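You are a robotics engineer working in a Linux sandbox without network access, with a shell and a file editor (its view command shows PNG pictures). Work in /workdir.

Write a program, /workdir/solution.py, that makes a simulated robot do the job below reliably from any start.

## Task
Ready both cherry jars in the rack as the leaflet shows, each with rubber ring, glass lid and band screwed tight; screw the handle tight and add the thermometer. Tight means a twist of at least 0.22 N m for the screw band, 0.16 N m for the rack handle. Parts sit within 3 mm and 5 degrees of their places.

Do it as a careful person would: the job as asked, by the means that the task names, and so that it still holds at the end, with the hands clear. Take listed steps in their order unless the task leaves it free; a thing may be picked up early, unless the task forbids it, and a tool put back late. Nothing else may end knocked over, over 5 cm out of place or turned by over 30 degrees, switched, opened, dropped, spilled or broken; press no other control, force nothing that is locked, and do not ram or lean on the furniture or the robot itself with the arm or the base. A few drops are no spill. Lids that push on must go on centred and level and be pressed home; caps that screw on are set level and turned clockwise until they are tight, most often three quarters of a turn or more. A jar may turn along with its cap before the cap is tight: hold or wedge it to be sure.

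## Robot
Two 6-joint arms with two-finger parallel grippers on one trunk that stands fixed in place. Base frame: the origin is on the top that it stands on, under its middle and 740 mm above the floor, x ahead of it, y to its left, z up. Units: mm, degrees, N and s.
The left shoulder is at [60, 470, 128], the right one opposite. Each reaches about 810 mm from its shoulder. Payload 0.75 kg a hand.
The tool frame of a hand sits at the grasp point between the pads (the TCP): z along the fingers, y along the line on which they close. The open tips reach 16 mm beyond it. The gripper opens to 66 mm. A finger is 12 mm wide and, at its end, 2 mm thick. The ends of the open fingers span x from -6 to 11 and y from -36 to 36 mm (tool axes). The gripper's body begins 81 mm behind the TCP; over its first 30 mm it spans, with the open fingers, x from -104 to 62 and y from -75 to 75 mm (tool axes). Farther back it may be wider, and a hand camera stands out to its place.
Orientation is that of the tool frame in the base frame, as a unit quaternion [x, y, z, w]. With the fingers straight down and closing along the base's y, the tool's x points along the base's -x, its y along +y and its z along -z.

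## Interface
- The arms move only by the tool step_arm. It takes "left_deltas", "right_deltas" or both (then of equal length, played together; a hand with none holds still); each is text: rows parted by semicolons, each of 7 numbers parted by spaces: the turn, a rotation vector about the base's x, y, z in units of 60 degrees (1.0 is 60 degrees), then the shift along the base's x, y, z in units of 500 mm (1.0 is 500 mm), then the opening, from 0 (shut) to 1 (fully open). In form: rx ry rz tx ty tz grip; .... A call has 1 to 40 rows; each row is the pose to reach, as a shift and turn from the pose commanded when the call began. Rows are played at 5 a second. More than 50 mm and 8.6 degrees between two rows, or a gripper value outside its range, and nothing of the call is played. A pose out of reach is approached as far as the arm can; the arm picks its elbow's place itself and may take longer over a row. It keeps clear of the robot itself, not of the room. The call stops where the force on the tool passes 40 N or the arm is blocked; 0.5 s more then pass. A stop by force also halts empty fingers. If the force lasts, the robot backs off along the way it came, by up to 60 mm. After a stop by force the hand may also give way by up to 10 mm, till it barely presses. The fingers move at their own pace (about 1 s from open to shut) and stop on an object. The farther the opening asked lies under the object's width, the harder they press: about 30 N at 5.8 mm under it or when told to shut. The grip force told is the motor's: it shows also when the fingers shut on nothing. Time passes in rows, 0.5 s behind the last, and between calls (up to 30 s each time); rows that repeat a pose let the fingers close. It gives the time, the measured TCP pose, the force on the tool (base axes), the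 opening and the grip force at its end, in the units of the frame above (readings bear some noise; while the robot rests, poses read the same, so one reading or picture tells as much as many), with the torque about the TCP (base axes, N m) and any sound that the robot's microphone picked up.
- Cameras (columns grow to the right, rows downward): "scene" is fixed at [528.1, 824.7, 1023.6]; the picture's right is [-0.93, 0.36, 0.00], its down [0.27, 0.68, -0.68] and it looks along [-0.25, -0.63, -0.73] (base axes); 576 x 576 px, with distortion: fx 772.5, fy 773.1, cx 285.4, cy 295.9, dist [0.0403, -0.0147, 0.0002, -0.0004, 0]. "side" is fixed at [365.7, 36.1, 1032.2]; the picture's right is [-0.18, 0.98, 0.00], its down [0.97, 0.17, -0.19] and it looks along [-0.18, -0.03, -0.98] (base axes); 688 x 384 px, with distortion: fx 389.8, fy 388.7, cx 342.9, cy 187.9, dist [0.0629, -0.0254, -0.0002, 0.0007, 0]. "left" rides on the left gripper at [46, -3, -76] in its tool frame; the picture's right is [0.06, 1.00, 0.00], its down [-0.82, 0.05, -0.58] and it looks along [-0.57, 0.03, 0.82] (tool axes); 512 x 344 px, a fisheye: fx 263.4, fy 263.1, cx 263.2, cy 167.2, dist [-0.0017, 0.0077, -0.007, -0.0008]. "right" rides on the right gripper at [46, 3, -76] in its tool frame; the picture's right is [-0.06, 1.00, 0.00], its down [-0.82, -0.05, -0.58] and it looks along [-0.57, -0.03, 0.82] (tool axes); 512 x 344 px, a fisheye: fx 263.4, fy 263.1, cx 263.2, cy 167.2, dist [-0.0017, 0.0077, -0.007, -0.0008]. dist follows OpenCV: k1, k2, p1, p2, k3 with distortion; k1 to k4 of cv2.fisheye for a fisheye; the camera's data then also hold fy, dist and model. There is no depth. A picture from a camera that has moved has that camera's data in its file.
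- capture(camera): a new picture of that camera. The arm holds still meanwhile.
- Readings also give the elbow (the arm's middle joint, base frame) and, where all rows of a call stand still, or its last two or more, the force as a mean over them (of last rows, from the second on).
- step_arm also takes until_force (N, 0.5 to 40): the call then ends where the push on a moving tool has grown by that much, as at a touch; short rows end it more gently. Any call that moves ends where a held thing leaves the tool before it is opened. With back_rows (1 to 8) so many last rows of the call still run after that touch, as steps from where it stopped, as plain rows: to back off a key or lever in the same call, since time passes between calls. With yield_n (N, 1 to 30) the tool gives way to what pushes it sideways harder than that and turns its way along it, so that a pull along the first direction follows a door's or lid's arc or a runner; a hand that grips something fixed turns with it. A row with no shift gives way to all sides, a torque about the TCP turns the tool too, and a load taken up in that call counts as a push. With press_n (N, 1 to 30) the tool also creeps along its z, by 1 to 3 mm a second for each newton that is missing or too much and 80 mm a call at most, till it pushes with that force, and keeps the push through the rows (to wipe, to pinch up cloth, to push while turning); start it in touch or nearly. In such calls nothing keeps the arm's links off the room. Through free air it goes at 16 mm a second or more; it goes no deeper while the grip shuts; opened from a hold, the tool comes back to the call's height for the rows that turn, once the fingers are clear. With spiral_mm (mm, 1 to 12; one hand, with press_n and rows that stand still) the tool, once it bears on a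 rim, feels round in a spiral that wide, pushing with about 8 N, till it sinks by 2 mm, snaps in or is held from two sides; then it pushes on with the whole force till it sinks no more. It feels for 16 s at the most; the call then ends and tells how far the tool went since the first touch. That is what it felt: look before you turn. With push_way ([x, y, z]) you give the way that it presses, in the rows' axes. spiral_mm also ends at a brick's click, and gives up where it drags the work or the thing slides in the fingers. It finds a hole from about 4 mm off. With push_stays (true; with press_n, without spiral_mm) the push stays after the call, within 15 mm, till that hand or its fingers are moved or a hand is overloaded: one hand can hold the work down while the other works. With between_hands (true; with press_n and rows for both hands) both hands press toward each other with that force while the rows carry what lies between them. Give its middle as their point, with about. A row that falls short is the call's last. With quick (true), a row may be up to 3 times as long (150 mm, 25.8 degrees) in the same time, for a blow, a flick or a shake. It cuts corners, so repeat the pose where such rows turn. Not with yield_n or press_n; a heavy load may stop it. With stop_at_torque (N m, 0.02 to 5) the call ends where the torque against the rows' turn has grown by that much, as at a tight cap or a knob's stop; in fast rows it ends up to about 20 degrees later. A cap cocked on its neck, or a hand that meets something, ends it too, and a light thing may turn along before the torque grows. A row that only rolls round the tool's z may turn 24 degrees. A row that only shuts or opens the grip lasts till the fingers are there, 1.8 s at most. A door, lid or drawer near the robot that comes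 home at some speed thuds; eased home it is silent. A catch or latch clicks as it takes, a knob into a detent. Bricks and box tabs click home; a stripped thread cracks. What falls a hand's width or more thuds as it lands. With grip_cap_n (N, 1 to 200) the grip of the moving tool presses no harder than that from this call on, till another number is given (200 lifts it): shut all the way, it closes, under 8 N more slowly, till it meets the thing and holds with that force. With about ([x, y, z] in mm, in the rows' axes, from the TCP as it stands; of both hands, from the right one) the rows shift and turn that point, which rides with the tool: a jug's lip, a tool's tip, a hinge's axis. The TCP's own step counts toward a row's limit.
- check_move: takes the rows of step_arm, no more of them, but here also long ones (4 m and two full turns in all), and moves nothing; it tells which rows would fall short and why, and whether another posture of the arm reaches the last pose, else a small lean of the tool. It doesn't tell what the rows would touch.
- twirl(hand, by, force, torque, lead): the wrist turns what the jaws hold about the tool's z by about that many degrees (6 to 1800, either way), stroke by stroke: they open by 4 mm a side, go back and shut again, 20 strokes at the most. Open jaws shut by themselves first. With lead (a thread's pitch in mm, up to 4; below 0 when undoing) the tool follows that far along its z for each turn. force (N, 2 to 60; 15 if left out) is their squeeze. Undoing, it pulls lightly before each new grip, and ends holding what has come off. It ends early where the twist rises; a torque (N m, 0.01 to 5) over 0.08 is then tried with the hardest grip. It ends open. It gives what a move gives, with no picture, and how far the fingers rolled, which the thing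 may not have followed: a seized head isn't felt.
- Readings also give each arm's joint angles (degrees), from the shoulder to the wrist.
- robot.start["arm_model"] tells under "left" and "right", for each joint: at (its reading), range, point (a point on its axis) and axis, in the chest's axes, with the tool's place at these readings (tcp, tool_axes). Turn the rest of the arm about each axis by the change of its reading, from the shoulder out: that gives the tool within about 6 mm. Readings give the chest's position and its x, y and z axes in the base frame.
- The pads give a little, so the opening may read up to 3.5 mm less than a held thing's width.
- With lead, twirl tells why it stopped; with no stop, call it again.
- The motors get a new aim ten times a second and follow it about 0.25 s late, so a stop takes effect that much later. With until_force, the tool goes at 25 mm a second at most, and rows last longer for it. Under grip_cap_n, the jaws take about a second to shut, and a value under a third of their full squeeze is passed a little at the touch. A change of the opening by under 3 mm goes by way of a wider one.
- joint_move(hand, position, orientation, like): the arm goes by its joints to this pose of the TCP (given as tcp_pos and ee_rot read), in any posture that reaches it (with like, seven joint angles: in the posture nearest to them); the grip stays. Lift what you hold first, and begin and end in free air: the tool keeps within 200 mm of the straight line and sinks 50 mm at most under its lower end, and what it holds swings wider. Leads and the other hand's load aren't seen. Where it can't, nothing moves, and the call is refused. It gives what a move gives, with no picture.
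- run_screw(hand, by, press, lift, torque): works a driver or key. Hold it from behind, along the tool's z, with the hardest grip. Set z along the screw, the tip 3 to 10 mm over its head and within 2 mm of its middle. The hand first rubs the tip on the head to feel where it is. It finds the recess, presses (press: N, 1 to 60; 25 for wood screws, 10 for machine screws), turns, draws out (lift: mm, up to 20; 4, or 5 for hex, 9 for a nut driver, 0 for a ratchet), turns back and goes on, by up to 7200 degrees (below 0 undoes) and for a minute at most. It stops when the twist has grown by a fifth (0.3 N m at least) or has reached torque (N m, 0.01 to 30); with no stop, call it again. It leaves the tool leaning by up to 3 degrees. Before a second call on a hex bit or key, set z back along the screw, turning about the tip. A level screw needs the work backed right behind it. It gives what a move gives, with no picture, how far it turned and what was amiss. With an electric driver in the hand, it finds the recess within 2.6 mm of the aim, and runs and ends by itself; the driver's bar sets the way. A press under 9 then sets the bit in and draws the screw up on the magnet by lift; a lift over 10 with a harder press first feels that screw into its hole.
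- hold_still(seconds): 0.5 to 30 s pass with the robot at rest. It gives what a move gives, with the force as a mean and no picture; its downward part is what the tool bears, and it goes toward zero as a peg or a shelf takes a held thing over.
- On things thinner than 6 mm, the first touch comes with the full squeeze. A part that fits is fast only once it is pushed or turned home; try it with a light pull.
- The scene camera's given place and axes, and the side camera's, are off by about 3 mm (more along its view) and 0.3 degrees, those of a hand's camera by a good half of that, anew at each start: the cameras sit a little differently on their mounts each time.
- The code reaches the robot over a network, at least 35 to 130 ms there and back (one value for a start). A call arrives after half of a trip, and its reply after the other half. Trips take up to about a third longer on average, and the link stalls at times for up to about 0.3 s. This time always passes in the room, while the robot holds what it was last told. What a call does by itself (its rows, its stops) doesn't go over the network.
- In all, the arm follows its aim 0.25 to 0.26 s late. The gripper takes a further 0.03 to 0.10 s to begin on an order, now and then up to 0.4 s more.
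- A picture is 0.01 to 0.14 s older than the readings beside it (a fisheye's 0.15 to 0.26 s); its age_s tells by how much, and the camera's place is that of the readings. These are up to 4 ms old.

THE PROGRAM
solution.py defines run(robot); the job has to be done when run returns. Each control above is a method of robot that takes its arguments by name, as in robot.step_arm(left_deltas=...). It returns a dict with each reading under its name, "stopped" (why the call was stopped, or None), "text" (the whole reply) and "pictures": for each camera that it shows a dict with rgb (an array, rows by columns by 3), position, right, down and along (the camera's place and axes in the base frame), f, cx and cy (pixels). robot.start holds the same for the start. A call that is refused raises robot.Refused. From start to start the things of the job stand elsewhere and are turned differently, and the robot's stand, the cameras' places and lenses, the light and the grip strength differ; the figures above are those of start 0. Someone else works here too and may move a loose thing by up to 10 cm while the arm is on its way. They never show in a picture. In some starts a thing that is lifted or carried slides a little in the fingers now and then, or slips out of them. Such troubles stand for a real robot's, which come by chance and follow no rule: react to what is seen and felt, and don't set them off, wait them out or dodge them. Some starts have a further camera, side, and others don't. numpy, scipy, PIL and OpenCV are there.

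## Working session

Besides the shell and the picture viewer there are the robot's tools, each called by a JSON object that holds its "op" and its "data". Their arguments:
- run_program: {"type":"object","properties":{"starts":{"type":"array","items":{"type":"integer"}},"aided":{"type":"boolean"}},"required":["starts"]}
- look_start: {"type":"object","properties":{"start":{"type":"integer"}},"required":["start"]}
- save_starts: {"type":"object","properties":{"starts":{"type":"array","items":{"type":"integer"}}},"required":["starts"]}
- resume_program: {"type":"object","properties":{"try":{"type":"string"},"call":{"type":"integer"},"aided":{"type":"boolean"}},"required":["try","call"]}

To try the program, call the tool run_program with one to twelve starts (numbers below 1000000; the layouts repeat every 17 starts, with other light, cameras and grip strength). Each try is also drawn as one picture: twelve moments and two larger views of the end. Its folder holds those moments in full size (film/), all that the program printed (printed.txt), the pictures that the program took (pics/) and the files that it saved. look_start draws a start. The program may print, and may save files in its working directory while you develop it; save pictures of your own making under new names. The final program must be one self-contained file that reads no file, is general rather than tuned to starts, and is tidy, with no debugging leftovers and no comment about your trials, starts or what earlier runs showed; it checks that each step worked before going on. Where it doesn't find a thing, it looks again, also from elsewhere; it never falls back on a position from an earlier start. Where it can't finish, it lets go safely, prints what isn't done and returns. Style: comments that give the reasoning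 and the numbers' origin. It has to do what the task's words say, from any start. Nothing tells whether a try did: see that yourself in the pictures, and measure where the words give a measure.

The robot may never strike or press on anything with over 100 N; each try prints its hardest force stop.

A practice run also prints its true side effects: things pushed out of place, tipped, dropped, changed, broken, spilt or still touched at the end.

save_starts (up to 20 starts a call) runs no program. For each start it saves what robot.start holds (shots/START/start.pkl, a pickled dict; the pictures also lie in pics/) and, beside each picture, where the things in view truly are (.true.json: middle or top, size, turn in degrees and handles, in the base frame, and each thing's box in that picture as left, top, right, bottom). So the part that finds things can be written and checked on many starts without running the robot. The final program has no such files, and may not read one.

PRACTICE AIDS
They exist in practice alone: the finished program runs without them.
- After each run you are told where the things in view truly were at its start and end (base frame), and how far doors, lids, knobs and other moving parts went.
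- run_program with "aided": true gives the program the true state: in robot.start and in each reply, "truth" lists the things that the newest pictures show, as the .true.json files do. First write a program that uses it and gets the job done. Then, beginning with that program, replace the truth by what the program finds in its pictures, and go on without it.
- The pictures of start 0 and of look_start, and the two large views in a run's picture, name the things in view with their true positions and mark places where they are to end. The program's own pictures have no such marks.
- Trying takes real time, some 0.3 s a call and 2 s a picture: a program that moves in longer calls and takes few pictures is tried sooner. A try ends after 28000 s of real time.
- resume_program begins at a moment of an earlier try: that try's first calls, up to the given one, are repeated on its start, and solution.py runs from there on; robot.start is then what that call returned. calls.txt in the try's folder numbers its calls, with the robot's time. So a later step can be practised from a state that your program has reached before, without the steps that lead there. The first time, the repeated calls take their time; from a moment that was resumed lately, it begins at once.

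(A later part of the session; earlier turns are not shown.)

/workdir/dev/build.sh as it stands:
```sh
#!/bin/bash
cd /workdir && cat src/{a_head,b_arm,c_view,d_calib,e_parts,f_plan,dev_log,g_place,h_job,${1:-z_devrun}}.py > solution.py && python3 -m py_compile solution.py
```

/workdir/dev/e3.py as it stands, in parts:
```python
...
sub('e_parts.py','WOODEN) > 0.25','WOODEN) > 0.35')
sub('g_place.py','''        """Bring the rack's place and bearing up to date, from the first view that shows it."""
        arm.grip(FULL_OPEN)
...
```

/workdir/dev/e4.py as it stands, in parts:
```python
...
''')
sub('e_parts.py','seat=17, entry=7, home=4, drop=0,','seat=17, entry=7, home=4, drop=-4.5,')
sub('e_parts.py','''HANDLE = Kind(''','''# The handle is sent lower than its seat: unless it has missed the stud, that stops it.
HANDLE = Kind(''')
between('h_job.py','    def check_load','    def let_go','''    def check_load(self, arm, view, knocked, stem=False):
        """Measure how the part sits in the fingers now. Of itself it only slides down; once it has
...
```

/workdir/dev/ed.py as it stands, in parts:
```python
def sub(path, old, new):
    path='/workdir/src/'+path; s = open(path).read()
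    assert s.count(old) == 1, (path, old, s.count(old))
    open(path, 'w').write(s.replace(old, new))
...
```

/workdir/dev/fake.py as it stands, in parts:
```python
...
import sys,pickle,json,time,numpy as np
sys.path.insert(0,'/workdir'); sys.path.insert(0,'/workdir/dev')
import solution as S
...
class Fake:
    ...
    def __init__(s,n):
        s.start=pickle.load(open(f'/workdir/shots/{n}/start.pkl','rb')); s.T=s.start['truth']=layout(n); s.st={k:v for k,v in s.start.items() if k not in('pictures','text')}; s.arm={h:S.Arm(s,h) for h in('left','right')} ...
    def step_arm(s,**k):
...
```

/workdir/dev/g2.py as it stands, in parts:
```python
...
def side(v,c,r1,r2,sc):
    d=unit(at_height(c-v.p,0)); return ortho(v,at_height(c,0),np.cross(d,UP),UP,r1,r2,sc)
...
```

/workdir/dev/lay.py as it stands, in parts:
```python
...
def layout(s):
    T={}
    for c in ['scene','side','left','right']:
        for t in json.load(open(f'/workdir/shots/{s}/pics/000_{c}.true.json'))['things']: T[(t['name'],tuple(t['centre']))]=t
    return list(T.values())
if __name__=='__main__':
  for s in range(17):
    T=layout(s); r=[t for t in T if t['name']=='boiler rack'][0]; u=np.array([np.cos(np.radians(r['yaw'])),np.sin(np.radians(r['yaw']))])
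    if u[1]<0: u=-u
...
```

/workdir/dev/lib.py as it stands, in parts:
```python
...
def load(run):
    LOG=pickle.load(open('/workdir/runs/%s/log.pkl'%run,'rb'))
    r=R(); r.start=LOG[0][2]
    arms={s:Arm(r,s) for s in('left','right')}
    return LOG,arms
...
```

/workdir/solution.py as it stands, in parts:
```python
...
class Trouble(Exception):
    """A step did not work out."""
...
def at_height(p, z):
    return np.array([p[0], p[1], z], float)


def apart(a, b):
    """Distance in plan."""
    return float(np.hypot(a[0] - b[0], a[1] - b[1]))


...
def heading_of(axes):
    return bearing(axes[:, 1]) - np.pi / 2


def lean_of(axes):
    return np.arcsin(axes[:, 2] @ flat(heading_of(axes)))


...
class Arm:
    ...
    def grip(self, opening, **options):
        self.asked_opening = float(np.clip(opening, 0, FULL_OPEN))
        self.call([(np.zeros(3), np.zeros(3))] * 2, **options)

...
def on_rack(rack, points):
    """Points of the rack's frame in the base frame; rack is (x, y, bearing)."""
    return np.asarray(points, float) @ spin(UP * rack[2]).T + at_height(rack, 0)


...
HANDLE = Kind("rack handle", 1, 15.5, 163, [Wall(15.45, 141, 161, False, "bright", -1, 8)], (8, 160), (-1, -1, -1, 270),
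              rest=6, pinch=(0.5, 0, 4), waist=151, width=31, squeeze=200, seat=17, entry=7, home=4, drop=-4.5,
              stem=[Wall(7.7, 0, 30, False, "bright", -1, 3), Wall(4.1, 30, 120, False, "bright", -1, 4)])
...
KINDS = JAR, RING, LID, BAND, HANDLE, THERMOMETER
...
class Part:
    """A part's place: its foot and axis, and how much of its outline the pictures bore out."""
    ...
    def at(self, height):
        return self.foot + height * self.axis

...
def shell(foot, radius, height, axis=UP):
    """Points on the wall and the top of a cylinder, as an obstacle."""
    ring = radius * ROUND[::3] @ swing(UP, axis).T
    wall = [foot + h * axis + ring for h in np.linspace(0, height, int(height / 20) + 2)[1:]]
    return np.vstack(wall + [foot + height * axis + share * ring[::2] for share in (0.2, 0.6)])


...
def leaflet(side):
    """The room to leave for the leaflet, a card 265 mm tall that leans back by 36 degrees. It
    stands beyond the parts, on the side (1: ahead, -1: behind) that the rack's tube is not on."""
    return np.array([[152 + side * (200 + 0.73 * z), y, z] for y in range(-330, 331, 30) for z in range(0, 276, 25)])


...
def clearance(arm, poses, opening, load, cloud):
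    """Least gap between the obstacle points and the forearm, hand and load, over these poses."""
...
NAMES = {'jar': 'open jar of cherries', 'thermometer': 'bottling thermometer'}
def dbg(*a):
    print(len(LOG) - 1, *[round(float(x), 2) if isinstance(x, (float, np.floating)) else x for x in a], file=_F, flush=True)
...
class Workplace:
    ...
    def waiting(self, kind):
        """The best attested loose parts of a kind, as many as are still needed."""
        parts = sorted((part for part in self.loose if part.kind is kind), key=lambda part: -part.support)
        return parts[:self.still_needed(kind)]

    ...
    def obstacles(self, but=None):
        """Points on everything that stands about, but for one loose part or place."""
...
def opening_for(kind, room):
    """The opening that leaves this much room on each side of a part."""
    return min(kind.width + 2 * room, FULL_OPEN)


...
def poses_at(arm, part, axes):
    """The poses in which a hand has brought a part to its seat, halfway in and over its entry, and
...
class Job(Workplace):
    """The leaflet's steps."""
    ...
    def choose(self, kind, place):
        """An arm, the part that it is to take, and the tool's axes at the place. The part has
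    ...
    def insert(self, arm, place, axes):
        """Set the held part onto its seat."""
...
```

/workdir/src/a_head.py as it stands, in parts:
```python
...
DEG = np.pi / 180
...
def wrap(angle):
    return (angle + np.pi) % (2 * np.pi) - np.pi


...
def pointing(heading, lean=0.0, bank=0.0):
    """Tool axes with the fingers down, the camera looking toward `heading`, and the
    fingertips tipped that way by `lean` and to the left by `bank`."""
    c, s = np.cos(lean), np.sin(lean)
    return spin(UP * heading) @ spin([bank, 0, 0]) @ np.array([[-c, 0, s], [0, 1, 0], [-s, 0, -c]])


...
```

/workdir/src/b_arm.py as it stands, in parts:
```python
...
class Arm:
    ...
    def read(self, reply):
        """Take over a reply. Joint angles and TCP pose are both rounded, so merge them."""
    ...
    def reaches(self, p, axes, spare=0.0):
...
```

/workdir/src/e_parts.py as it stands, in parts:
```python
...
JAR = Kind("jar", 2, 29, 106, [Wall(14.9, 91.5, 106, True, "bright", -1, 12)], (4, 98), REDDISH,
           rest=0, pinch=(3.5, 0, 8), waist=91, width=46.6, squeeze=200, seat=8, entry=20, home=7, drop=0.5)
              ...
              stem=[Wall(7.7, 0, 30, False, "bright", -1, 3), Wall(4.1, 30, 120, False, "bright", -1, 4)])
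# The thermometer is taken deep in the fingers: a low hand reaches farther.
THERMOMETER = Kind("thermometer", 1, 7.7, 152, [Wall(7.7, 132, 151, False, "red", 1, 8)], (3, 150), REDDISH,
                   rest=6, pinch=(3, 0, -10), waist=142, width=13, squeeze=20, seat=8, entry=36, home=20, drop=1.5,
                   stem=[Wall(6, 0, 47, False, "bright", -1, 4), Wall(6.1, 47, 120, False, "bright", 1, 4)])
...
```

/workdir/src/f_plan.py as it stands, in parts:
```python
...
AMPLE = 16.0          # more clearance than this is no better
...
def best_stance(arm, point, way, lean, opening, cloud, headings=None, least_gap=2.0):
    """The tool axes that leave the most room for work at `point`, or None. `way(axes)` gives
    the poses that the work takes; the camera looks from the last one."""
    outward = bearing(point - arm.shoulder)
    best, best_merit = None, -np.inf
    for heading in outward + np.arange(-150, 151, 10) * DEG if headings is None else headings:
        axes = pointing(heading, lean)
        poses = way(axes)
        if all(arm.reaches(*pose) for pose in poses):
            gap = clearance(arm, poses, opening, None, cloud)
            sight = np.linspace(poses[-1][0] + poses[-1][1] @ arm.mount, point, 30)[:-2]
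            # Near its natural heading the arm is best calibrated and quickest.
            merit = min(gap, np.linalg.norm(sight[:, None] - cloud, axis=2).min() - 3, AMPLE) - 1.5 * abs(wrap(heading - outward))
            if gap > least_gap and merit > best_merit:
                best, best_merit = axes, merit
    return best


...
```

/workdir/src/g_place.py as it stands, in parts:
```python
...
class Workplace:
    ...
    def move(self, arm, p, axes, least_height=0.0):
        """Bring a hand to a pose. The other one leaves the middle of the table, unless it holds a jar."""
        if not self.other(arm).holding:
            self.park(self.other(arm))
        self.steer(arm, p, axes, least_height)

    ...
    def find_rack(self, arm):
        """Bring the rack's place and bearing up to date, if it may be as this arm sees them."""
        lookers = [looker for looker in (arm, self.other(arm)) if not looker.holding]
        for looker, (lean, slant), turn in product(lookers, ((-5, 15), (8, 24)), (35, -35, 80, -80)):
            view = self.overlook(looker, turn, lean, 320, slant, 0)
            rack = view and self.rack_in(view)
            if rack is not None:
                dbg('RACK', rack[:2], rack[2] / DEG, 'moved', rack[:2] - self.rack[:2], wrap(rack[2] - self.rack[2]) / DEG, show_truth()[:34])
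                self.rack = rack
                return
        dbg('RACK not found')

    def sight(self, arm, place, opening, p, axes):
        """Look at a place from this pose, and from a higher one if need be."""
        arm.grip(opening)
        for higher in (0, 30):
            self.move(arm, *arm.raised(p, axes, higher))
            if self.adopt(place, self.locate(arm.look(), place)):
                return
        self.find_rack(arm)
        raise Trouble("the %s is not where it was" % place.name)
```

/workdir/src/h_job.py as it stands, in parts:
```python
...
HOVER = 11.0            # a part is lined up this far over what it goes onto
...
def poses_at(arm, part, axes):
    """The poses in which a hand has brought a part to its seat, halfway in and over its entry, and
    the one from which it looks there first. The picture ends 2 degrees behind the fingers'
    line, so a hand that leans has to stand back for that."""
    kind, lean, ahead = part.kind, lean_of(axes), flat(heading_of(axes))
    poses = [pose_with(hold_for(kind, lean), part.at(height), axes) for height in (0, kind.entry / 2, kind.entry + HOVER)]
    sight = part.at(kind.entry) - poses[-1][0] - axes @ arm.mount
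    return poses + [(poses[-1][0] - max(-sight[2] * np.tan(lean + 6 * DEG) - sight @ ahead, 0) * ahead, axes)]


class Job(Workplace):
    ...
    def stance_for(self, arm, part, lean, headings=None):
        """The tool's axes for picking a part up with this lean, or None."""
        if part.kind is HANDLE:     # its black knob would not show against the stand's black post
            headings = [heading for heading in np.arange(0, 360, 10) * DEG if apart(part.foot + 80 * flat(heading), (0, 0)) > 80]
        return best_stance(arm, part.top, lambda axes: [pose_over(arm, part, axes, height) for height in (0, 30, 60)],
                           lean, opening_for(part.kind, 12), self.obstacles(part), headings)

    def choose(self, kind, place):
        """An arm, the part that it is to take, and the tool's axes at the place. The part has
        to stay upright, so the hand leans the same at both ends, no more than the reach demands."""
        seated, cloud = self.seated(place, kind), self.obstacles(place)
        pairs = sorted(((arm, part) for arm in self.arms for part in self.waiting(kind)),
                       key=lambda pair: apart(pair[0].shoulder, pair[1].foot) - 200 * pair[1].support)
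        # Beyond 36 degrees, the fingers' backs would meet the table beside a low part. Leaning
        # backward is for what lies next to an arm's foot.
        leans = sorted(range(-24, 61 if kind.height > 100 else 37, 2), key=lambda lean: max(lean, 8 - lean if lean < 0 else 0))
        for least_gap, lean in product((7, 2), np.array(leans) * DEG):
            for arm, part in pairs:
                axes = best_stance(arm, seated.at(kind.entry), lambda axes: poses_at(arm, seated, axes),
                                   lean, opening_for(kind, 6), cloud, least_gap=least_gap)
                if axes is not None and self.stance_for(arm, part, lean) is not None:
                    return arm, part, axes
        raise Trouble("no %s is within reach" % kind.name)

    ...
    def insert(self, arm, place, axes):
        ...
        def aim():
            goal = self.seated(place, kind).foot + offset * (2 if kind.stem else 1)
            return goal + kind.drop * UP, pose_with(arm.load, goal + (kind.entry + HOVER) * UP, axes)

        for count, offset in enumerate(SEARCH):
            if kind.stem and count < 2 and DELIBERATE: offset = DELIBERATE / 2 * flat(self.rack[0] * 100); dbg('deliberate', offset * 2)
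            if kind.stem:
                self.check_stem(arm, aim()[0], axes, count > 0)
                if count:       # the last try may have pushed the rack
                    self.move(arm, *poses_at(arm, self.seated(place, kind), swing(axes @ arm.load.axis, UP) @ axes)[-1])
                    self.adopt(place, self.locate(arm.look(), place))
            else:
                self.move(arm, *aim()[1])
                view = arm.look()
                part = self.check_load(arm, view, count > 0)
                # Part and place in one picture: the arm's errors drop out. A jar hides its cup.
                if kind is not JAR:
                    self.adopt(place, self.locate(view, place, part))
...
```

View /workdir/v/t1.png

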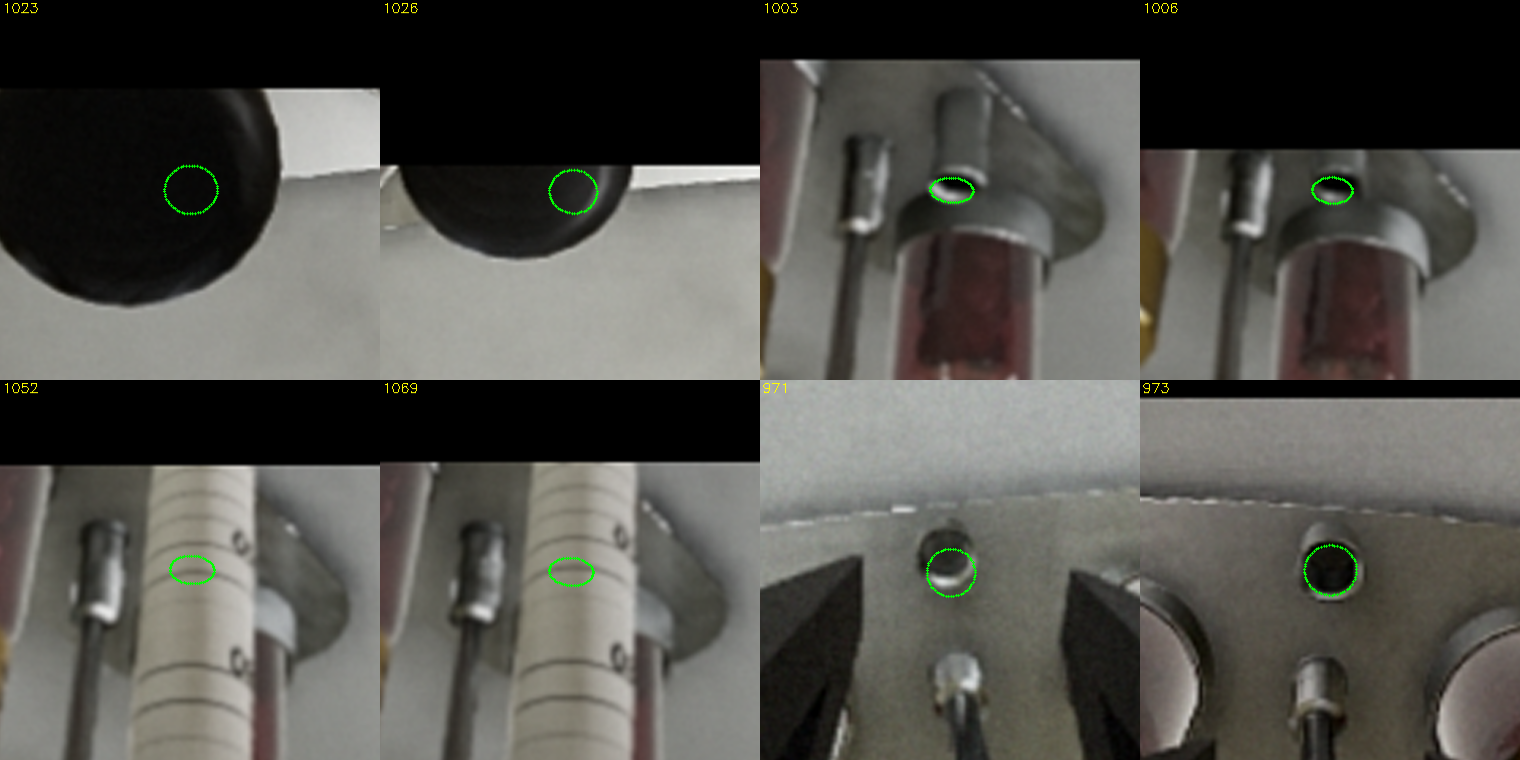

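```bash
cd /workdir && cat > dev/s4.py <<'E'
import glob,re,sys
for d in sorted(glob.glob('runs/0[12]*_start*')):
    if int(d[5:8])<int(sys.argv[1]): continue
    try: L=open(d+'/dev.txt').read().split('\n')
    except: continue
    out=[]
    for kind in ('rack handle','thermometer'):
        plans=[l for l in L if '===== '+kind in l]
        ins=[l for l in L if ' inserted '+kind in l]
        if not plans: continue
        p=plans[-1].split()
        out.append('%s %s h%4.0f lean %3.0f tries %2d'%(kind[-6:],p[-3][0],float(p[-2]),float(p[-1]),len(ins)))
    s=int(d.split('start')[1])
    if out: print(d[5:].ljust(12),'L%-2d'%(s%17),' | '.join(out))
E
python3 dev/s4.py 17
```

```text
019_start15  L15 handle l h -77 lean   0 tries  7 | ometer l h-213 lean   0 tries  1
019_start2   L2  handle r h  74 lean   0 tries  2
020_start10  L10 handle r h  78 lean   0 tries  1 | ometer r h  13 lean   0 tries  0
020_start13  L13 handle l h -70 lean   0 tries  1 | ometer l h-195 lean   0 tries  1
020_start15  L15 handle l h-127 lean   0 tries  1 | ometer l h -35 lean  14 tries  0
020_start2   L2  handle l h -75 lean   0 tries  1 | ometer l h-152 lean  16 tries  1
020_start7   L7  handle l h -80 lean   6 tries  1
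020_start9   L9  handle r h  77 lean   0 tries  1 | ometer r h  12 lean   0 tries  1
021_start1   L1  handle l h -74 lean   0 tries  0
021_start12  L12 handle r h  76 lean   0 tries  1 | ometer r h  20 lean   0 tries  1
021_start17  L0  handle l h -79 lean   0 tries  2 | ometer l h-194 lean   0 tries  1
021_start20  L3  handle l h -76 lean   0 tries  1 | ometer l h-191 lean   0 tries  1
021_start21  L4  handle l h -73 lean   0 tries  1 | ometer l h-199 lean   0 tries  1
021_start24  L7  handle r h  77 lean   2 tries  1
021_start28  L11 handle l h -76 lean   0 tries  1 | ometer l h-180 lean   0 tries  1
021_start33  L16 handle l h -79 lean   0 tries  1 | ometer l h-173 lean   0 tries  1
023_start18  L1  handle l h -74 lean   0 tries  1 | ometer l h-210 lean   0 tries  1
023_start22  L5  handle r h  78 lean   0 tries  1 | ometer r h  13 lean   0 tries  1
023_start23  L6  handle l h -81 lean   0 tries  1 | ometer l h-187 lean   0 tries  1
023_start25  L8  handle l h -76 lean   0 tries  1 | ometer l h-191 lean   0 tries  1
023_start29  L12 handle r h  77 lean   0 tries  1 | ometer r h  21 lean   0 tries  1
023_start30  L13 handle l h -70 lean   0 tries  1 | ometer l h-195 lean   0 tries  1
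023_start41  L7  handle l h -80 lean   6 tries  1
023_start45  L11 handle l h -76 lean   0 tries  1 | ometer l h-180 lean   0 tries  1
024_start35  L1  handle l h -74 lean   0 tries  1 | ometer l h-210 lean   0 tries  1
024_start46  L12 handle r h  76 lean   0 tries  1 | ometer r h  20 lean   0 tries  1
024_start47  L13 handle l h -70 lean   0 tries  1 | ometer l h-196 lean   0 tries  1
024_start49  L15 handle l h -77 lean   0 tries  1 | ometer l h -43 lean  12 tries  0
024_start58  L7  handle l h -80 lean   6 tries  1 | ometer l h-196 lean -18 tries  1
024_start59  L8  handle l h -76 lean   0 tries  1 | ometer l h-191 lean   0 tries  1
024_start62  L11 handle l h -76 lean   0 tries  1 | ometer l h-181 lean   0 tries  1
024_start75  L7  handle l h -80 lean   6 tries  1 | ometer l h-135 lean  46 tries 13
```

```bash
cd /workdir && cp -r src src_old_2345 && cat dev/lay.py dev/ed.py && cat src/x11.py && cat > dev/p1.py <<'E'
# planner study: stance for each kind on perturbed layouts
import sys,pickle,numpy as np,time
sys.path.insert(0,'/workdir'); sys.path.insert(0,'/workdir/dev')
import solution as S
from lay import layout
S.dbg=lambda *a:None
class R: pass
def setup(n,rng,upto,amp=1):
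    r=R(); r.start=pickle.load(open(f'/workdir/shots/{n}/start.pkl','rb')); T=layout(n)
    j=S.Job(r); rk=[t for t in T if t['name']=='boiler rack'][0]
    j.rack=np.array([*rk['centre'][:2],rk['yaw']*S.DEG])+amp*rng.uniform(-1,1,3)*[8,8,8*S.DEG]
    for kind in S.KINDS:
        j.loose+=[S.Part(kind,[*t['centre'][:2],kind.rest],support=2.) for t in T if t['name']==S.NAMES.get(kind.name,kind.name)]
    j.fixtures.append(S.leaflet(np.sign(-np.sin(j.rack[2]))))
    j.fixtures+=[S.shell(S.at_height(p.foot,0),42,S.BLOCK_TOP) for p in j.waiting(S.HANDLE)+j.waiting(S.THERMOMETER)]
    j.boards=[S.shell(S.at_height(p.foot,0),48,17) for p in j.waiting(S.RING)]
    for kind in S.KINDS[:S.KINDS.index(upto)]:
        for place in (j.cups if kind.count==2 else [j.stud]): place.parts.append(kind)
    return j
if __name__=='__main__':
    kind=getattr(S,sys.argv[1]); rng=np.random.default_rng(1)
    for n in map(int,sys.argv[3:]):
        out=[]
        for k in range(int(sys.argv[2])):
            j=setup(n,rng,kind,k>0); place=j.tube if kind is S.THERMOMETER else j.stud
            try: arm,part,axes=j.choose(kind,place)
            except S.Trouble as t: out.append('NONE'); continue
            seated=j.seated(place,kind); poses=S.poses_at(arm,seated,axes); cloud=j.obstacles(place)
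            sight=np.linspace(poses[-1][0]+axes@arm.mount,seated.at(kind.entry),60)[:-4]
            out.append('%s h%.0f l%.0f g%.0f s%.0f'%(arm.side[0],S.heading_of(axes)/S.DEG,S.lean_of(axes)/S.DEG,S.clearance(arm,poses,S.opening_for(kind,6),None,cloud),np.linalg.norm(sight[:,None]-cloud,axis=2).min()))
        print('L',n,' | '.join(out),flush=True)
E
(OMP_NUM_THREADS=1 python3 dev/p1.py THERMOMETER 6 7 2 > /tmp/f1.txt 2>&1 & OMP_NUM_THREADS=1 python3 dev/p1.py THERMOMETER 6 15 0 1 3 4 5 6 8 9 10 11 12 13 14 16 > /tmp/f2.txt 2>&1; wait); cat /tmp/f1.txt /tmp/f2.txt
```

```text
import json,numpy as np
def layout(s):
    T={}
    for c in ['scene','side','left','right']:
        for t in json.load(open(f'/workdir/shots/{s}/pics/000_{c}.true.json'))['things']: T[(t['name'],tuple(t['centre']))]=t
    return list(T.values())
if __name__=='__main__':
  for s in range(17):
    T=layout(s); r=[t for t in T if t['name']=='boiler rack'][0]; u=np.array([np.cos(np.radians(r['yaw'])),np.sin(np.radians(r['yaw']))])
    if u[1]<0: u=-u
    cl,cr=r['centre'][:2]+66*u,r['centre'][:2]-66*u; SL,SR=np.array([60,470]),np.array([60,-470]); d=lambda p,S:np.linalg.norm(np.array(p[:2])-S)
    def lean(D,z):
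        for a in range(0,50):
            if np.hypot(D-200*np.sin(np.radians(a)),z+200*np.cos(np.radians(a))-128)<596: return a
    o=lambda n:[(int(d(t['centre'],SL)),int(d(t['centre'],SR))) for t in T if t['name'].endswith(n)]
    print(s,'Lcup: L %d R %d (lean %s) | Rcup: L %d (lean %s) R %d | mid L %d R %d'%(d(cl,SL),d(cl,SR),lean(d(cl,SR),150),d(cr,SL),lean(d(cr,SL),150),d(cr,SR),d(r['centre'],SL),d(r['centre'],SR)),'jars',o('cherries'),'bands',o('band'),'hd',o('handle'))
def sub(path, old, new):
    path='/workdir/src/'+path; s = open(path).read()
    assert s.count(old) == 1, (path, old, s.count(old))
    open(path, 'w').write(s.replace(old, new))
def between(path, a, b, new):
    path='/workdir/src/'+path; s = open(path).read(); i = s.index(a); j = s.index(b, i) if b else len(s)
    open(path, 'w').write(s[:i] + new + s[j:])


def run(robot):
    import re
    arm = Arm(robot, 'left')
    p0, a0 = arm.pose()
    f = open('map.txt', 'w')
    D = np.arange(240, 99, -5)
    for b, z, rolls, leans in ((-109, 14, (0, 30, 60, 90, 120, 150, -30, -60, -90, -120, -150), (-20, -10, 0, 10, 20, 30)), (-70, 14, (0, 90, -90), (0,)), (-109, 90, (0, 90, -90), (0,)), (-109, 160, (0, 90, -90), (0,))):
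        for roll in rolls:
            line = []
            for lean in leans:
                axes = pointing((b + roll) * DEG, lean * DEG)
                mid = pointing((b + roll / 2) * DEG, 0)
                poses = [(at_height(arm.shoulder + 300 * flat(b * DEG), 200), pointing(b * DEG)), (at_height(arm.shoulder + 300 * flat(b * DEG), 200), mid), (at_height(arm.shoulder + 300 * flat(b * DEG), 200), axes)] + [(at_height(arm.shoulder + d * flat(b * DEG), z), axes) for d in D]
                text = ';'.join(' '.join('%.5f' % v for v in (*(turn_of(a @ a0.T) / (60 * DEG)), *((p - p0) / 500), 1)) for p, a in poses)
                try:
                    r = robot.check_move(left_deltas=text)['text']
                except robot.Refused as e:
                    r = 'REFUSED %s' % e
                print(b, z, roll, lean, r[:700].replace('\n', ' | '), file=f)
    f.close()
L 7 l h44 l-20 g2 s23 | l h-145 l32 g2 s36 | l h45 l-18 g2 s23 | l h-197 l-14 g2 s30 | l h-146 l24 g3 s34 | l h-146 l32 g2 s36
L 2 l h-181 l0 g11 s31 | l h-171 l0 g10 s32 | l h-180 l0 g11 s31 | l h-171 l0 g10 s32 | l h-171 l0 g10 s31 | l h-170 l0 g10 s31
L 15 l h-44 l12 g3 s2 | l h-43 l14 g2 s2 | l h-33 l14 g5 s2 | l h-44 l10 g4 s2 | l h-54 l10 g2 s2 | l h-44 l14 g2 s2
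L 0 l h-194 l0 g10 s32 | l h-185 l0 g11 s31 | l h-193 l0 g10 s32 | l h-185 l0 g11 s31 | l h-185 l0 g10 s32 | l h-184 l0 g10 s31
L 1 l h-210 l0 g10 s31 | l h-211 l0 g10 s31 | l h-210 l0 g10 s31 | l h-210 l0 g10 s31 | l h-211 l0 g10 s31 | l h-210 l0 g10 s31
L 3 l h-181 l0 g11 s31 | l h-181 l0 g11 s31 | l h-12 l4 g8 s2 | l h-181 l0 g10 s31 | l h-172 l0 g10 s31 | l h-1 l6 g9 s3
L 4 l h-19 l4 g9 s3 | l h-189 l0 g10 s31 | l h-188 l0 g10 s32 | l h-199 l0 g11 s31 | l h-18 l6 g7 s2 | l h-29 l4 g8 s1
L 5 r h13 l0 g10 s31 | r h14 l0 g10 s31 | r h14 l0 g10 s31 | r h12 l0 g10 s31 | r h22 l0 g11 s31 | r h13 l0 g10 s32
L 6 l h-186 l0 g10 s32 | l h-187 l0 g10 s31 | l h-186 l0 g10 s32 | l h-186 l0 g10 s32 | l h-185 l0 g10 s31 | l h-186 l0 g10 s32
L 8 l h-191 l0 g10 s31 | l h-182 l0 g10 s31 | l h-180 l0 g11 s31 | l h-181 l0 g11 s31 | l h-191 l0 g10 s32 | l h-192 l0 g10 s32
L 9 r h11 l0 g10 s31 | r h1 l0 g11 s31 | r h11 l0 g10 s31 | r h11 l0 g10 s32 | r h2 l0 g11 s31 | r h21 l0 g10 s31
L 10 r h13 l0 g10 s31 | r h23 l0 g11 s31 | r h13 l0 g10 s31 | r h13 l0 g10 s32 | r h13 l0 g10 s31 | r h13 l0 g10 s32
L 11 l h-180 l0 g11 s31 | l h-190 l0 g10 s31 | l h-169 l0 g10 s31 | l h-180 l0 g11 s31 | l h-190 l0 g10 s32 | l h-180 l0 g11 s31
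L 12 r h22 l0 g11 s31 | r h32 l0 g10 s31 | r h31 l0 g10 s31 | r h22 l0 g11 s31 | r h23 l0 g11 s31 | r h31 l0 g10 s31
L 13 l h-195 l0 g10 s31 | l h-195 l0 g10 s32 | l h-207 l0 g11 s31 | l h-206 l0 g11 s31 | l h-207 l0 g10 s31 | l h-195 l0 g10 s32
L 14 l h-209 l0 g10 s31 | l h-218 l0 g10 s31 | l h-210 l0 g10 s32 | l h-209 l0 g10 s32 | l h-209 l0 g10 s31 | l h-219 l0 g10 s31
L 16 l h-174 l0 g10 s31 | l h-185 l0 g10 s31 | l h-175 l0 g10 s31 | l h-184 l0 g11 s31 | l h-184 l0 g11 s31 | l h-173 l0 g10 s31
```

```bash
cd /workdir && cat > dev/e5.py <<'E'
from ed import *
sub('f_plan.py','''            sight = np.linspace(poses[-1][0] + poses[-1][1] @ arm.mount, point, 30)[:-2]
            # Near its natural heading the arm is best calibrated and quickest.
            merit = min(gap, np.linalg.norm(sight[:, None] - cloud, axis=2).min() - 3, AMPLE) - 1.5 * abs(wrap(heading - outward))
            if gap > least_gap and merit > best_merit:
''','''            line = np.linspace(poses[-1][0] + poses[-1][1] @ arm.mount, point, 30)[:-2]
            sight = np.linalg.norm(line[:, None] - cloud, axis=2).min()
            # Near its natural heading the arm is best calibrated and quickest.
            merit = min(gap, sight - 3, AMPLE) - 1.5 * abs(wrap(heading - outward))
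            # A line of sight through an obstacle passes within 9 mm of one of its points.
            if gap > least_gap and sight > 10 and merit > best_merit:
''')
E
cd dev && python3 e5.py && cd .. && dev/build.sh && cat > dev/p2.py <<'E'
from p1 import *
rng=np.random.default_rng(1)
for n in map(int,sys.argv[1:]):
  for k in range(3):
    j=setup(n,rng,S.THERMOMETER,k>0); kind=S.THERMOMETER; seated=j.seated(j.tube,kind); cloud=j.obstacles(j.tube); part=j.waiting(kind)[0]
    print('L',n,j.rack[:2].round(),round(j.rack[2]/S.DEG))
    for arm in j.arms:
      for lean in range(-36,50,4):
        ok=[]
        for h in range(-180,180,5):
            axes=S.pointing(h*S.DEG,lean*S.DEG); poses=S.poses_at(arm,seated,axes)
            if all(arm.reaches(*p) for p in poses):
                g=S.clearance(arm,poses,S.opening_for(kind,6),None,cloud)
                line=np.linspace(poses[-1][0]+axes@arm.mount,seated.at(kind.entry),30)[:-2]; s=np.linalg.norm(line[:,None]-cloud,axis=2).min()
                if g>0: ok.append('%d:%.0f%s'%(h,g,'' if s>10 else 'x'))
        pk=j.stance_for(arm,part,lean*S.DEG) is not None
        if ok and pk: print('  ',arm.side[0],lean,' '.join(ok))
E
cd dev; (OMP_NUM_THREADS=1 python3 p2.py 7 > /tmp/f1.txt 2>&1 & OMP_NUM_THREADS=1 python3 p2.py 15 > /tmp/f2.txt 2>&1; wait); cat /tmp/f1.txt /tmp/f2.txt | cut -c1-170
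```

```text
L 7 [152. -67.] 84
   l -36 30:2 35:2 40:1 45:2 50:2 55:0
   l -32 30:2 35:3 40:2 45:2 50:1
   l -28 35:3 40:3 45:1 50:1
   l -24 35:3 40:4 45:2 170:1
   l -20 40:3 45:2
   l -16 160:1
   l 20 -135:1
   l 24 -140:3 -135:1
   l 28 -145:3 -140:2 -135:1
   l 32 -150:2 -145:3 -140:1 -135:2 -130:0
   l 36 -150:2 -145:2 -140:1 -135:2 -130:1 -125:0
   l 40 -150:2 -145:1 -140:1 -135:2 -130:1 -125:0 -120:0
   l 44 -150:1 -145:0 -140:1 -135:1 -130:1 -125:1 -120:1
   l 48 -145:1 -140:1 -135:1 -130:2 -125:1 -120:1
L 7 [159. -70.] 83
   l -36 35:2 40:1 45:2 50:1 55:0 60:0
   l -32 35:3 40:1 45:2 50:0
   l -28 40:2 45:2
   l -24 40:3 45:1 170:2
   l -20 45:1
   l 24 -135:1
   l 28 -140:1 -135:1
   l 32 -145:2 -140:1 -135:2
   l 36 -145:1 -140:1 -135:2 -130:0 -125:0
   l 40 -145:1 -140:2 -135:1 -130:1 -125:1
   l 44 -145:1 -140:1 -135:1 -130:1 -125:1 -120:0
   l 48 -145:1 -140:0 -135:1 -130:2 -125:1 -120:0
L 7 [157. -68.] 85
   l -36 30:2 35:2 40:1 45:2 50:2
   l -32 35:3 40:2 45:1 50:2
   l -28 35:3 40:3 45:1 50:1
   l -24 40:4 45:2 50:0
   l -20 45:2
   l -16 160:0
   l 20 -135:1
   l 24 -140:3 -135:1
   l 28 -145:3 -140:2 -135:1
   l 32 -145:3 -140:1 -135:1 -130:1
   l 36 -150:2 -145:2 -140:1 -135:2 -130:1
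   l 40 -150:2 -145:1 -140:1 -135:2 -130:1 -125:0 -120:0
   l 44 -145:0 -140:1 -135:1 -130:2 -125:1 -120:1
   l 48 -145:0 -140:1 -135:1 -130:2 -125:1 -120:1
L 15 [179. -45.] 61
   l -36 30:0 35:0
   l -24 150:1
   l -20 150:2 155:2 160:0
   l -16 140:1 145:3 150:4 155:3 160:1
   l -12 130:0 135:1 140:3 145:5 150:6
   l 12 -50:1x -45:2x -40:3x
   l 16 -40:0x -35:1x -30:2x -25:3x
   l 36 -145:0
   l 40 -145:0
   l 44 -145:1
   l 48 -145:1
L 15 [186. -48.] 60
   l -36 35:0
   l -24 145:1 150:1
   l -20 145:1 150:3 155:2
   l -16 135:0 140:2 145:3 150:4 155:2
   l -12 130:1 135:2 140:4
   l 16 -40:0x -35:2x -30:3x
   l 40 -145:0
   l 44 -145:1
   l 48 -145:1
L 15 [184. -46.] 62
   l -24 150:2
   l -20 150:2 155:3 160:1
   l -16 140:1 145:2 150:4 155:4 160:1
   l -12 135:1 140:2 145:5
   l 12 -50:1x -45:2x
   l 16 -40:0x -35:1x -30:2x -25:4x
   l 40 -145:0
   l 44 -145:1 -140:0
   l 48 -145:1 -140:0
```

```bash
cd /workdir && cat > dev/e6.py <<'E'
from ed import *
sub('f_plan.py','outward + np.arange(-150, 151, 10) * DEG','outward + np.arange(-150, 151, 6) * DEG')
sub('h_job.py','for height in (0, kind.entry / 2, kind.entry + HOVER)]','for height in (max(kind.drop, 0), kind.entry / 2, kind.entry + HOVER)]')
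sub('h_job.py','''        # Beyond 36 degrees, the fingers' backs would meet the table beside a low part. Leaning
        # backward is for what lies next to an arm's foot.
        leans = sorted(range(-24, 61 if kind.height > 100 else 37, 2), key=lambda lean: max(lean, 8 - lean if lean < 0 else 0))
        for least_gap, lean in product((7, 2), np.array(leans) * DEG):
            for arm, part in pairs:
                axes = best_stance(arm, seated.at(kind.entry), lambda axes: poses_at(arm, seated, axes),
                                   lean, opening_for(kind, 6), cloud, least_gap=least_gap)
                if axes is not None and self.stance_for(arm, part, lean) is not None:
''','''        # Beyond 36 degrees, the fingers' backs would meet the table beside a low part. Beyond 18, the
        # camera loses sight of a long part's foot, so that is a last resort. Leaning backward is
        # for what lies next to an arm's foot, and for keeping off the handle.
        steepest = 18 if kind.stem else 60 if kind is JAR else 36
        leans = sorted(range(-26, steepest + 1, 2), key=lambda lean: max(lean, 8 - lean if lean < 0 else 0))
        for least_gap, lean in [*product((7, 2), leans), *product([2], range(20, 61, 2) if kind.stem else [])]:
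            for arm, part in pairs:
                axes = best_stance(arm, seated.at(kind.entry), lambda axes: poses_at(arm, seated, axes),
                                   lean * DEG, opening_for(kind, 6), cloud, least_gap=least_gap)
                if axes is not None and self.stance_for(arm, part, lean * DEG) is not None:
''')
sub('e_parts.py','''# The thermometer is taken deep in the fingers: a low hand reaches farther.
''','''# The thermometer is taken deep in the fingers: a low hand reaches farther. It slides down
# the last bit of its tube by itself, which keeps the fingers off the handle's knob.
''')
sub('e_parts.py','home=20, drop=1.5,','home=20, drop=6,')
E
cd dev && python3 e6.py && cd .. && dev/build.sh && (OMP_NUM_THREADS=1 python3 dev/p1.py THERMOMETER 9 7 3 4 > /tmp/f1.txt 2>&1 & OMP_NUM_THREADS=1 python3 dev/p1.py THERMOMETER 9 15 2 1 14 > /tmp/f2.txt 2>&1; wait); cat /tmp/f1.txt /tmp/f2.txt;  (OMP_NUM_THREADS=1 python3 dev/p1.py HANDLE 6 0 1 2 3 4 5 6 7 8 > /tmp/f1.txt 2>&1 & OMP_NUM_THREADS=1 python3 dev/p1.py HANDLE 6 9 10 11 12 13 14 15 16 > /tmp/f2.txt 2>&1; wait); cat /tmp/f1.txt /tmp/f2.txt
```

```text
L 7 l h-196 l-18 g2 s30 | l h39 l-26 g2 s25 | l h-195 l-18 g2 s30 | l h-203 l-12 g2 s30 | l h-202 l-14 g3 s31 | l h38 l-26 g2 s25 | l h44 l-18 g3 s22 | l h-136 l16 g3 s32 | l h-195 l-16 g3 s30
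L 3 l h-179 l0 g11 s31 | l h-156 l8 g9 s31 | l h-173 l0 g10 s31 | l h-180 l0 g11 s31 | l h-174 l0 g10 s31 | l h-173 l0 g10 s31 | l h-179 l0 g11 s31 | l h-180 l0 g11 s31 | l h-179 l0 g11 s31
L 4 l h-195 l-2 g9 s31 | l h-194 l0 g10 s32 | l h-195 l-4 g8 s31 | l h-218 l0 g7 s31 | l h-189 l0 g10 s32 | l h-194 l-6 g9 s31 | l h-206 l-2 g8 s31 | l h-189 l0 g10 s31 | l h-188 l0 g10 s32
L 15 l h-224 l-10 g4 s31 | l h-223 l-12 g3 s31 | l h-217 l-12 g4 s31 | l h-224 l-8 g5 s31 | l h-212 l-10 g8 s31 | l h-224 l-12 g3 s31 | l h-224 l-10 g3 s31 | l h-224 l-8 g3 s31 | l h-217 l-10 g5 s31
L 2 l h-179 l0 g11 s31 | l h-179 l0 g11 s31 | l h-172 l0 g10 s31 | l h-180 l0 g11 s31 | l h-173 l0 g10 s31 | l h-173 l0 g10 s31 | l h-173 l0 g10 s31 | l h-173 l0 g10 s31 | l h-172 l0 g10 s31
L 1 l h-208 l0 g10 s31 | l h-214 l0 g10 s32 | l h-209 l0 g10 s31 | l h-214 l0 g10 s32 | l h-209 l0 g10 s31 | l h-214 l0 g10 s32 | l h-208 l0 g10 s31 | l h-203 l0 g11 s31 | l h-208 l0 g10 s31
L 14 l h-213 l0 g10 s31 | l h-206 l0 g11 s31 | l h-213 l0 g10 s32 | l h-213 l0 g10 s32 | l h-214 l0 g10 s32 | l h-213 l0 g10 s32 | l h-212 l0 g10 s32 | l h-206 l0 g11 s31 | l h-213 l0 g10 s32
L 0 l h-79 l0 g30 s22 | l h-79 l0 g29 s22 | l h-79 l0 g30 s22 | l h-80 l0 g30 s22 | l h-80 l0 g28 s23 | l h-80 l0 g29 s22
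L 1 l h-74 l0 g27 s28 | l h-74 l0 g27 s26 | l h-73 l0 g27 s28 | l h-74 l0 g27 s26 | l h-74 l0 g27 s27 | l h-73 l0 g27 s27
L 2 l h-76 l0 g33 s21 | l h-76 l0 g34 s20 | l h-75 l0 g34 s20 | l h-75 l0 g34 s20 | l h-76 l0 g34 s20 | l h-75 l0 g34 s20
L 3 l h-76 l0 g32 s22 | l h-75 l0 g32 s22 | l h-77 l0 g33 s21 | l h-75 l0 g31 s22 | l h-76 l0 g33 s20 | l h-75 l0 g32 s22
L 4 l h-72 l0 g27 s24 | l h-73 l0 g29 s22 | l h-72 l0 g27 s23 | l h-73 l0 g27 s25 | l h-72 l0 g27 s23 | l h-73 l0 g27 s25
L 5 r h78 l0 g27 s23 | r h79 l0 g28 s23 | r h79 l0 g28 s23 | r h78 l0 g27 s23 | r h77 l0 g27 s26 | r h78 l0 g29 s22
L 6 l h-81 l0 g31 s21 | l h-82 l0 g33 s21 | l h-80 l0 g30 s22 | l h-81 l0 g31 s21 | l h-80 l0 g32 s21 | l h-81 l0 g30 s22
L 7 l h-68 l6 g30 s20 | l h-63 l8 g28 s20 | l h-67 l6 g30 s19 | l h-68 l6 g31 s19 | l h-80 l6 g31 s19 | l h-74 l8 g31 s19
L 8 l h-76 l0 g30 s22 | l h-76 l0 g27 s23 | l h-75 l0 g28 s22 | l h-76 l0 g31 s22 | l h-77 l0 g29 s22 | l h-75 l0 g33 s21
L 9 r h76 l0 g30 s22 | r h76 l0 g30 s22 | r h76 l0 g29 s22 | r h77 l0 g30 s22 | r h77 l0 g31 s22 | r h76 l0 g31 s22
L 10 r h77 l0 g27 s23 | r h78 l0 g27 s25 | r h76 l0 g27 s23 | r h78 l0 g27 s26 | r h77 l0 g27 s24 | r h77 l0 g27 s26
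L 11 l h-75 l0 g32 s21 | l h-76 l0 g34 s20 | l h-75 l0 g33 s20 | l h-75 l0 g33 s20 | l h-76 l0 g33 s20 | l h-75 l0 g33 s20
L 12 r h77 l0 g27 s26 | r h77 l0 g27 s26 | r h78 l0 g27 s26 | r h77 l0 g27 s25 | r h78 l0 g27 s26 | r h76 l0 g27 s26
L 13 l h-70 l0 g27 s26 | l h-71 l0 g27 s24 | l h-69 l0 g27 s26 | l h-70 l0 g27 s27 | l h-70 l0 g27 s24 | l h-71 l0 g27 s27
L 14 l h-72 l0 g27 s28 | l h-73 l0 g27 s28 | l h-72 l0 g27 s28 | l h-71 l0 g27 s28 | l h-71 l0 g27 s27 | l h-72 l0 g27 s29
L 15 l h-77 l2 g26 s26 | l h-78 l2 g26 s25 | l h-77 l4 g25 s26 | l h-155 l0 g27 s23 | l h-77 l0 g27 s26 | l h-77 l2 g26 s26
L 16 l h-80 l0 g34 s19 | l h-80 l0 g35 s19 | l h-79 l0 g35 s20 | l h-79 l0 g35 s20 | l h-79 l0 g33 s21 | l h-80 l0 g33 s20
```

```bash
cd /workdir && cat src/x10.py; grep -l check.pkl src/x*.py; ls runs | tr '\n' ' '; for d in runs/024_*; do echo -n "$d: "; for k in jar 'rubber ring' 'glass lid' 'screw band' 'rack handle' thermometer; do echo -n "$(grep -c " inserted $k" $d/dev.txt) "; done; grep TIGHT $d/dev.txt | awk '{printf "| %s %s ", $3, $4}'; echo; done
```

```text
def run(robot):
    robot = Logged(robot)
    try:
        job = STATE['job'] = Job(robot)
        job.get_bearings()
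        checkpoint(job, 'exp')
        LIFT = Job.lift
        def lift(self, arm, part):
            LIFT(self, arm, part)
            if STATE.get(part.kind.name): return
            STATE[part.kind.name] = 1
            self.check_load(arm, arm.look())
            other = self.arms[arm is self.arms[0]]
            axes = pointing(-arm.sign * 90 * DEG, lean_of(arm.pose()[1]))
            foot = np.array([330, 60. * arm.sign, 80])
            self.move(arm, foot - axes @ arm.load.foot, axes)
            self.check_load(arm, arm.look())
            oa = pointing(arm.sign * 70 * DEG, 84 * DEG)
            for back, up in ((75, 15), (75, 60)):
                cam = foot + up * UP - back * flat(heading_of(oa)) + 40 * UP
                p = cam - oa @ other.mount
                p = foot + (up - 20) * UP - (back - 35) * flat(heading_of(oa))
                try:
                    self.steer(other, p - 40 * flat(heading_of(oa)), oa, 0); other.go(p, oa, 6); other.look()
                    dbg('side view', arm.load.out_of(*arm.pose()).foot, arm.load.out_of(*arm.pose()).axis)
                    other.go(p - 60 * flat(heading_of(oa)), oa, 6)
                except Trouble as t: dbg(t)
        Job.lift = lift
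        for name, step, arguments in (("the handle", job.fit, (HANDLE, job.stud)), ("tightening the handle", job.tighten_handle, ()), ("the thermometer", job.fit, (THERMOMETER, job.tube))):
            checkpoint(job, name)
            try:
                step(*arguments)
            except Trouble as trouble:
                print('FAILED', name, trouble); dbg('FAILED', name, trouble)
        for arm in job.arms: job.park(arm)
        dbg('END', show_truth())
    except Exception:
        traceback.print_exc()
    finally:
        dump()
002_start12 003_start0 004_start2 004_start3 004_start9 005_start2 005_start9 006_start2 007_start2 008_start3 009_start2 010_start2 011_start2 012_start0 012_start14 012_start16 012_start6 013_start14 013_start16 013_start6 014_start14 015_start0 015_start10 015_start11 015_start13 015_start14 015_start15 015_start16 015_start2 015_start4 015_start5 015_start7 015_start9 016_start2 017_start2 018_start2 019_start15 019_start2 020_start10 020_start13 020_start15 020_start2 020_start7 020_start9 021_start1 021_start12 021_start17 021_start20 021_start21 021_start24 021_start28 021_start33 022_start12 023_start18 023_start22 023_start23 023_start25 023_start29 023_start30 023_start41 023_start45 024_start35 024_start46 024_start47 024_start49 024_start58 024_start59 024_start62 024_start75 runs/024_start35: 2 2 2 2 1 1 | 0.06 0.47 | 0.06 0.39 | 0.03 0.3 
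runs/024_start46: 2 2 2 2 1 1 | 0.08 0.39 | 0.12 0.51 | 0.04 0.31 
runs/024_start47: 2 2 2 2 1 1 | 0.1 0.4 | 0.06 0.4 | 0.27 0.3 
runs/024_start49: 2 2 2 2 1 0 | 0.05 0.36 | 0.09 0.51 | 0.09 0.28 
runs/024_start58: 2 2 2 2 1 1 | 0.04 0.48 | -0.06 0.37 | 0.24 0.29 
runs/024_start59: 2 2 2 2 1 1 | 0.07 0.46 | 0.03 0.39 | 0.21 0.27 
runs/024_start62: 2 3 2 2 1 1 | 0.05 0.37 | 0.06 0.45 | 0.26 0.28 
runs/024_start75: 2 2 2 2 1 13 | 0.06 0.39 | 0.02 0.39 | 0.24 0.3 
```

```bash
cd /workdir && cat > dev/e7.py <<'E'
from ed import *
sub('h_job.py','[*product((7, 2), leans),','[*product((7, 4, 2), leans),')
sub('h_job.py','''                if count:       # the last try may have pushed the rack
''','''                # The last try may have pushed the rack. A held thermometer hides its tube.
                if count and kind is HANDLE:
''')
sub('g_place.py','''        """Bring the rack's place and bearing up to date, if it may be as this arm sees them."""''',
'''        """Bring the rack's place and bearing up to date, best as this arm sees them; False if it is not found."""''')
sub('g_place.py','''                self.rack = rack
                return
        dbg('RACK not found')
''','''                self.rack = rack
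                return True
        dbg('RACK not found')
        return False
''')
sub('g_place.py','''        """Look at a place from this pose, and from a higher one if need be."""''','''        """Look at a place from this pose; if need be from a higher one, and then at the whole rack."""''')
sub('g_place.py','''        self.find_rack(arm)
        raise Trouble("the %s is not where it was" % place.name)
''','''        before = on_rack(self.rack, place.spot)
        if not self.find_rack(arm) or apart(on_rack(self.rack, place.spot), before) > 3:
            raise Trouble("the %s is not where it was" % place.name)
        arm.grip(opening)
        self.move(arm, p, axes)
''')
E
cd dev && python3 e7.py && cd .. && dev/build.sh && grep -n "product((7" solution.py; cat src/x9.py; grep -n "check.pkl" -r src dev --include=*.py | cut -c1-160; grep -n "#####" runs/024_start49/dev.txt | tail -5; sed -n '1p;1015,1020p' runs/024_start49/calls.txt | cut -c1-150
```

```text
1419:        for least_gap, lean in [*product((7, 4, 2), leans), *product([2], range(20, 61, 2) if kind.stem else [])]:


def run(robot):
    robot = Logged(robot)
    job = Job(robot)
    arm, other = job.arms[1], job.arms[0]
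    job.park(other)
    rk = [t for t in robot.start['truth'] if t['name'] == 'boiler rack'][0]['centre']
    for name, p, lean in (('mid', np.array([rk[0], rk[1] - 60, 135.]), 0), ('far', np.array([rk[0], 120, 125.]), 12)):
        axes = pointing(bearing(p - arm.shoulder), lean * DEG)
        p[2] = min(p[2], arm.ceiling(p, axes))
        top = at_height(p, min(240, arm.ceiling(p, axes)))
        for wig in (1.5, 6):
            arm.go(p - [0, 40, 0], axes); arm.go(p, axes, 10); arm.rest(3)
            dbg('=====', name, wig, arm.pose()[0], arm.q / DEG, arm.lead)
            for joint, size, count in ((4, .05, 16), (4, -.05, 20), (3, .05, 14), (1, .2, 20)):
                out = []; p0, q0 = arm.pose()[0], arm.q
                for k in range(count):
                    c = arm.command(arm.q, np.zeros(6)); step = np.zeros(6); step[joint] = size * DEG
                    w = np.zeros(6); w[5] = wig * DEG
                    arm.send([c, c + step + w, c + step])
                    out.append(np.r_[arm.pose()[0] - p0, (arm.q - q0) / DEG, arm.force])
                out = np.array(out); dbg('==', joint, size)
                for nm, c in (('x', 0), ('y', 1), ('z', 2), ('Fy', 10), ('Fz', 11)): dbg('   ', nm, out[:, c].round(1))
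    dump()
src/dev_log.py:45:    if _F is not sys.stdout: pickle.dump(CHECK, open('check.pkl', 'wb'))
354:572 ##### tighten second cup t 812.4
486:772 ##### handle onto its stud t 1078.9
514:823 ##### handle tight t 1154.6
515:823 ##### tighten stud t 1154.6
652:1016 ##### thermometer into its tube t 1462.8
1 4.5 s step_arm
1015 1459.8 s step_arm
1016 1462.8 s step_arm
1017 1474.3 s step_arm
1018 1477.5 s step_arm
1019 1482.4 s step_arm
1020 1484.8 s step_arm
```

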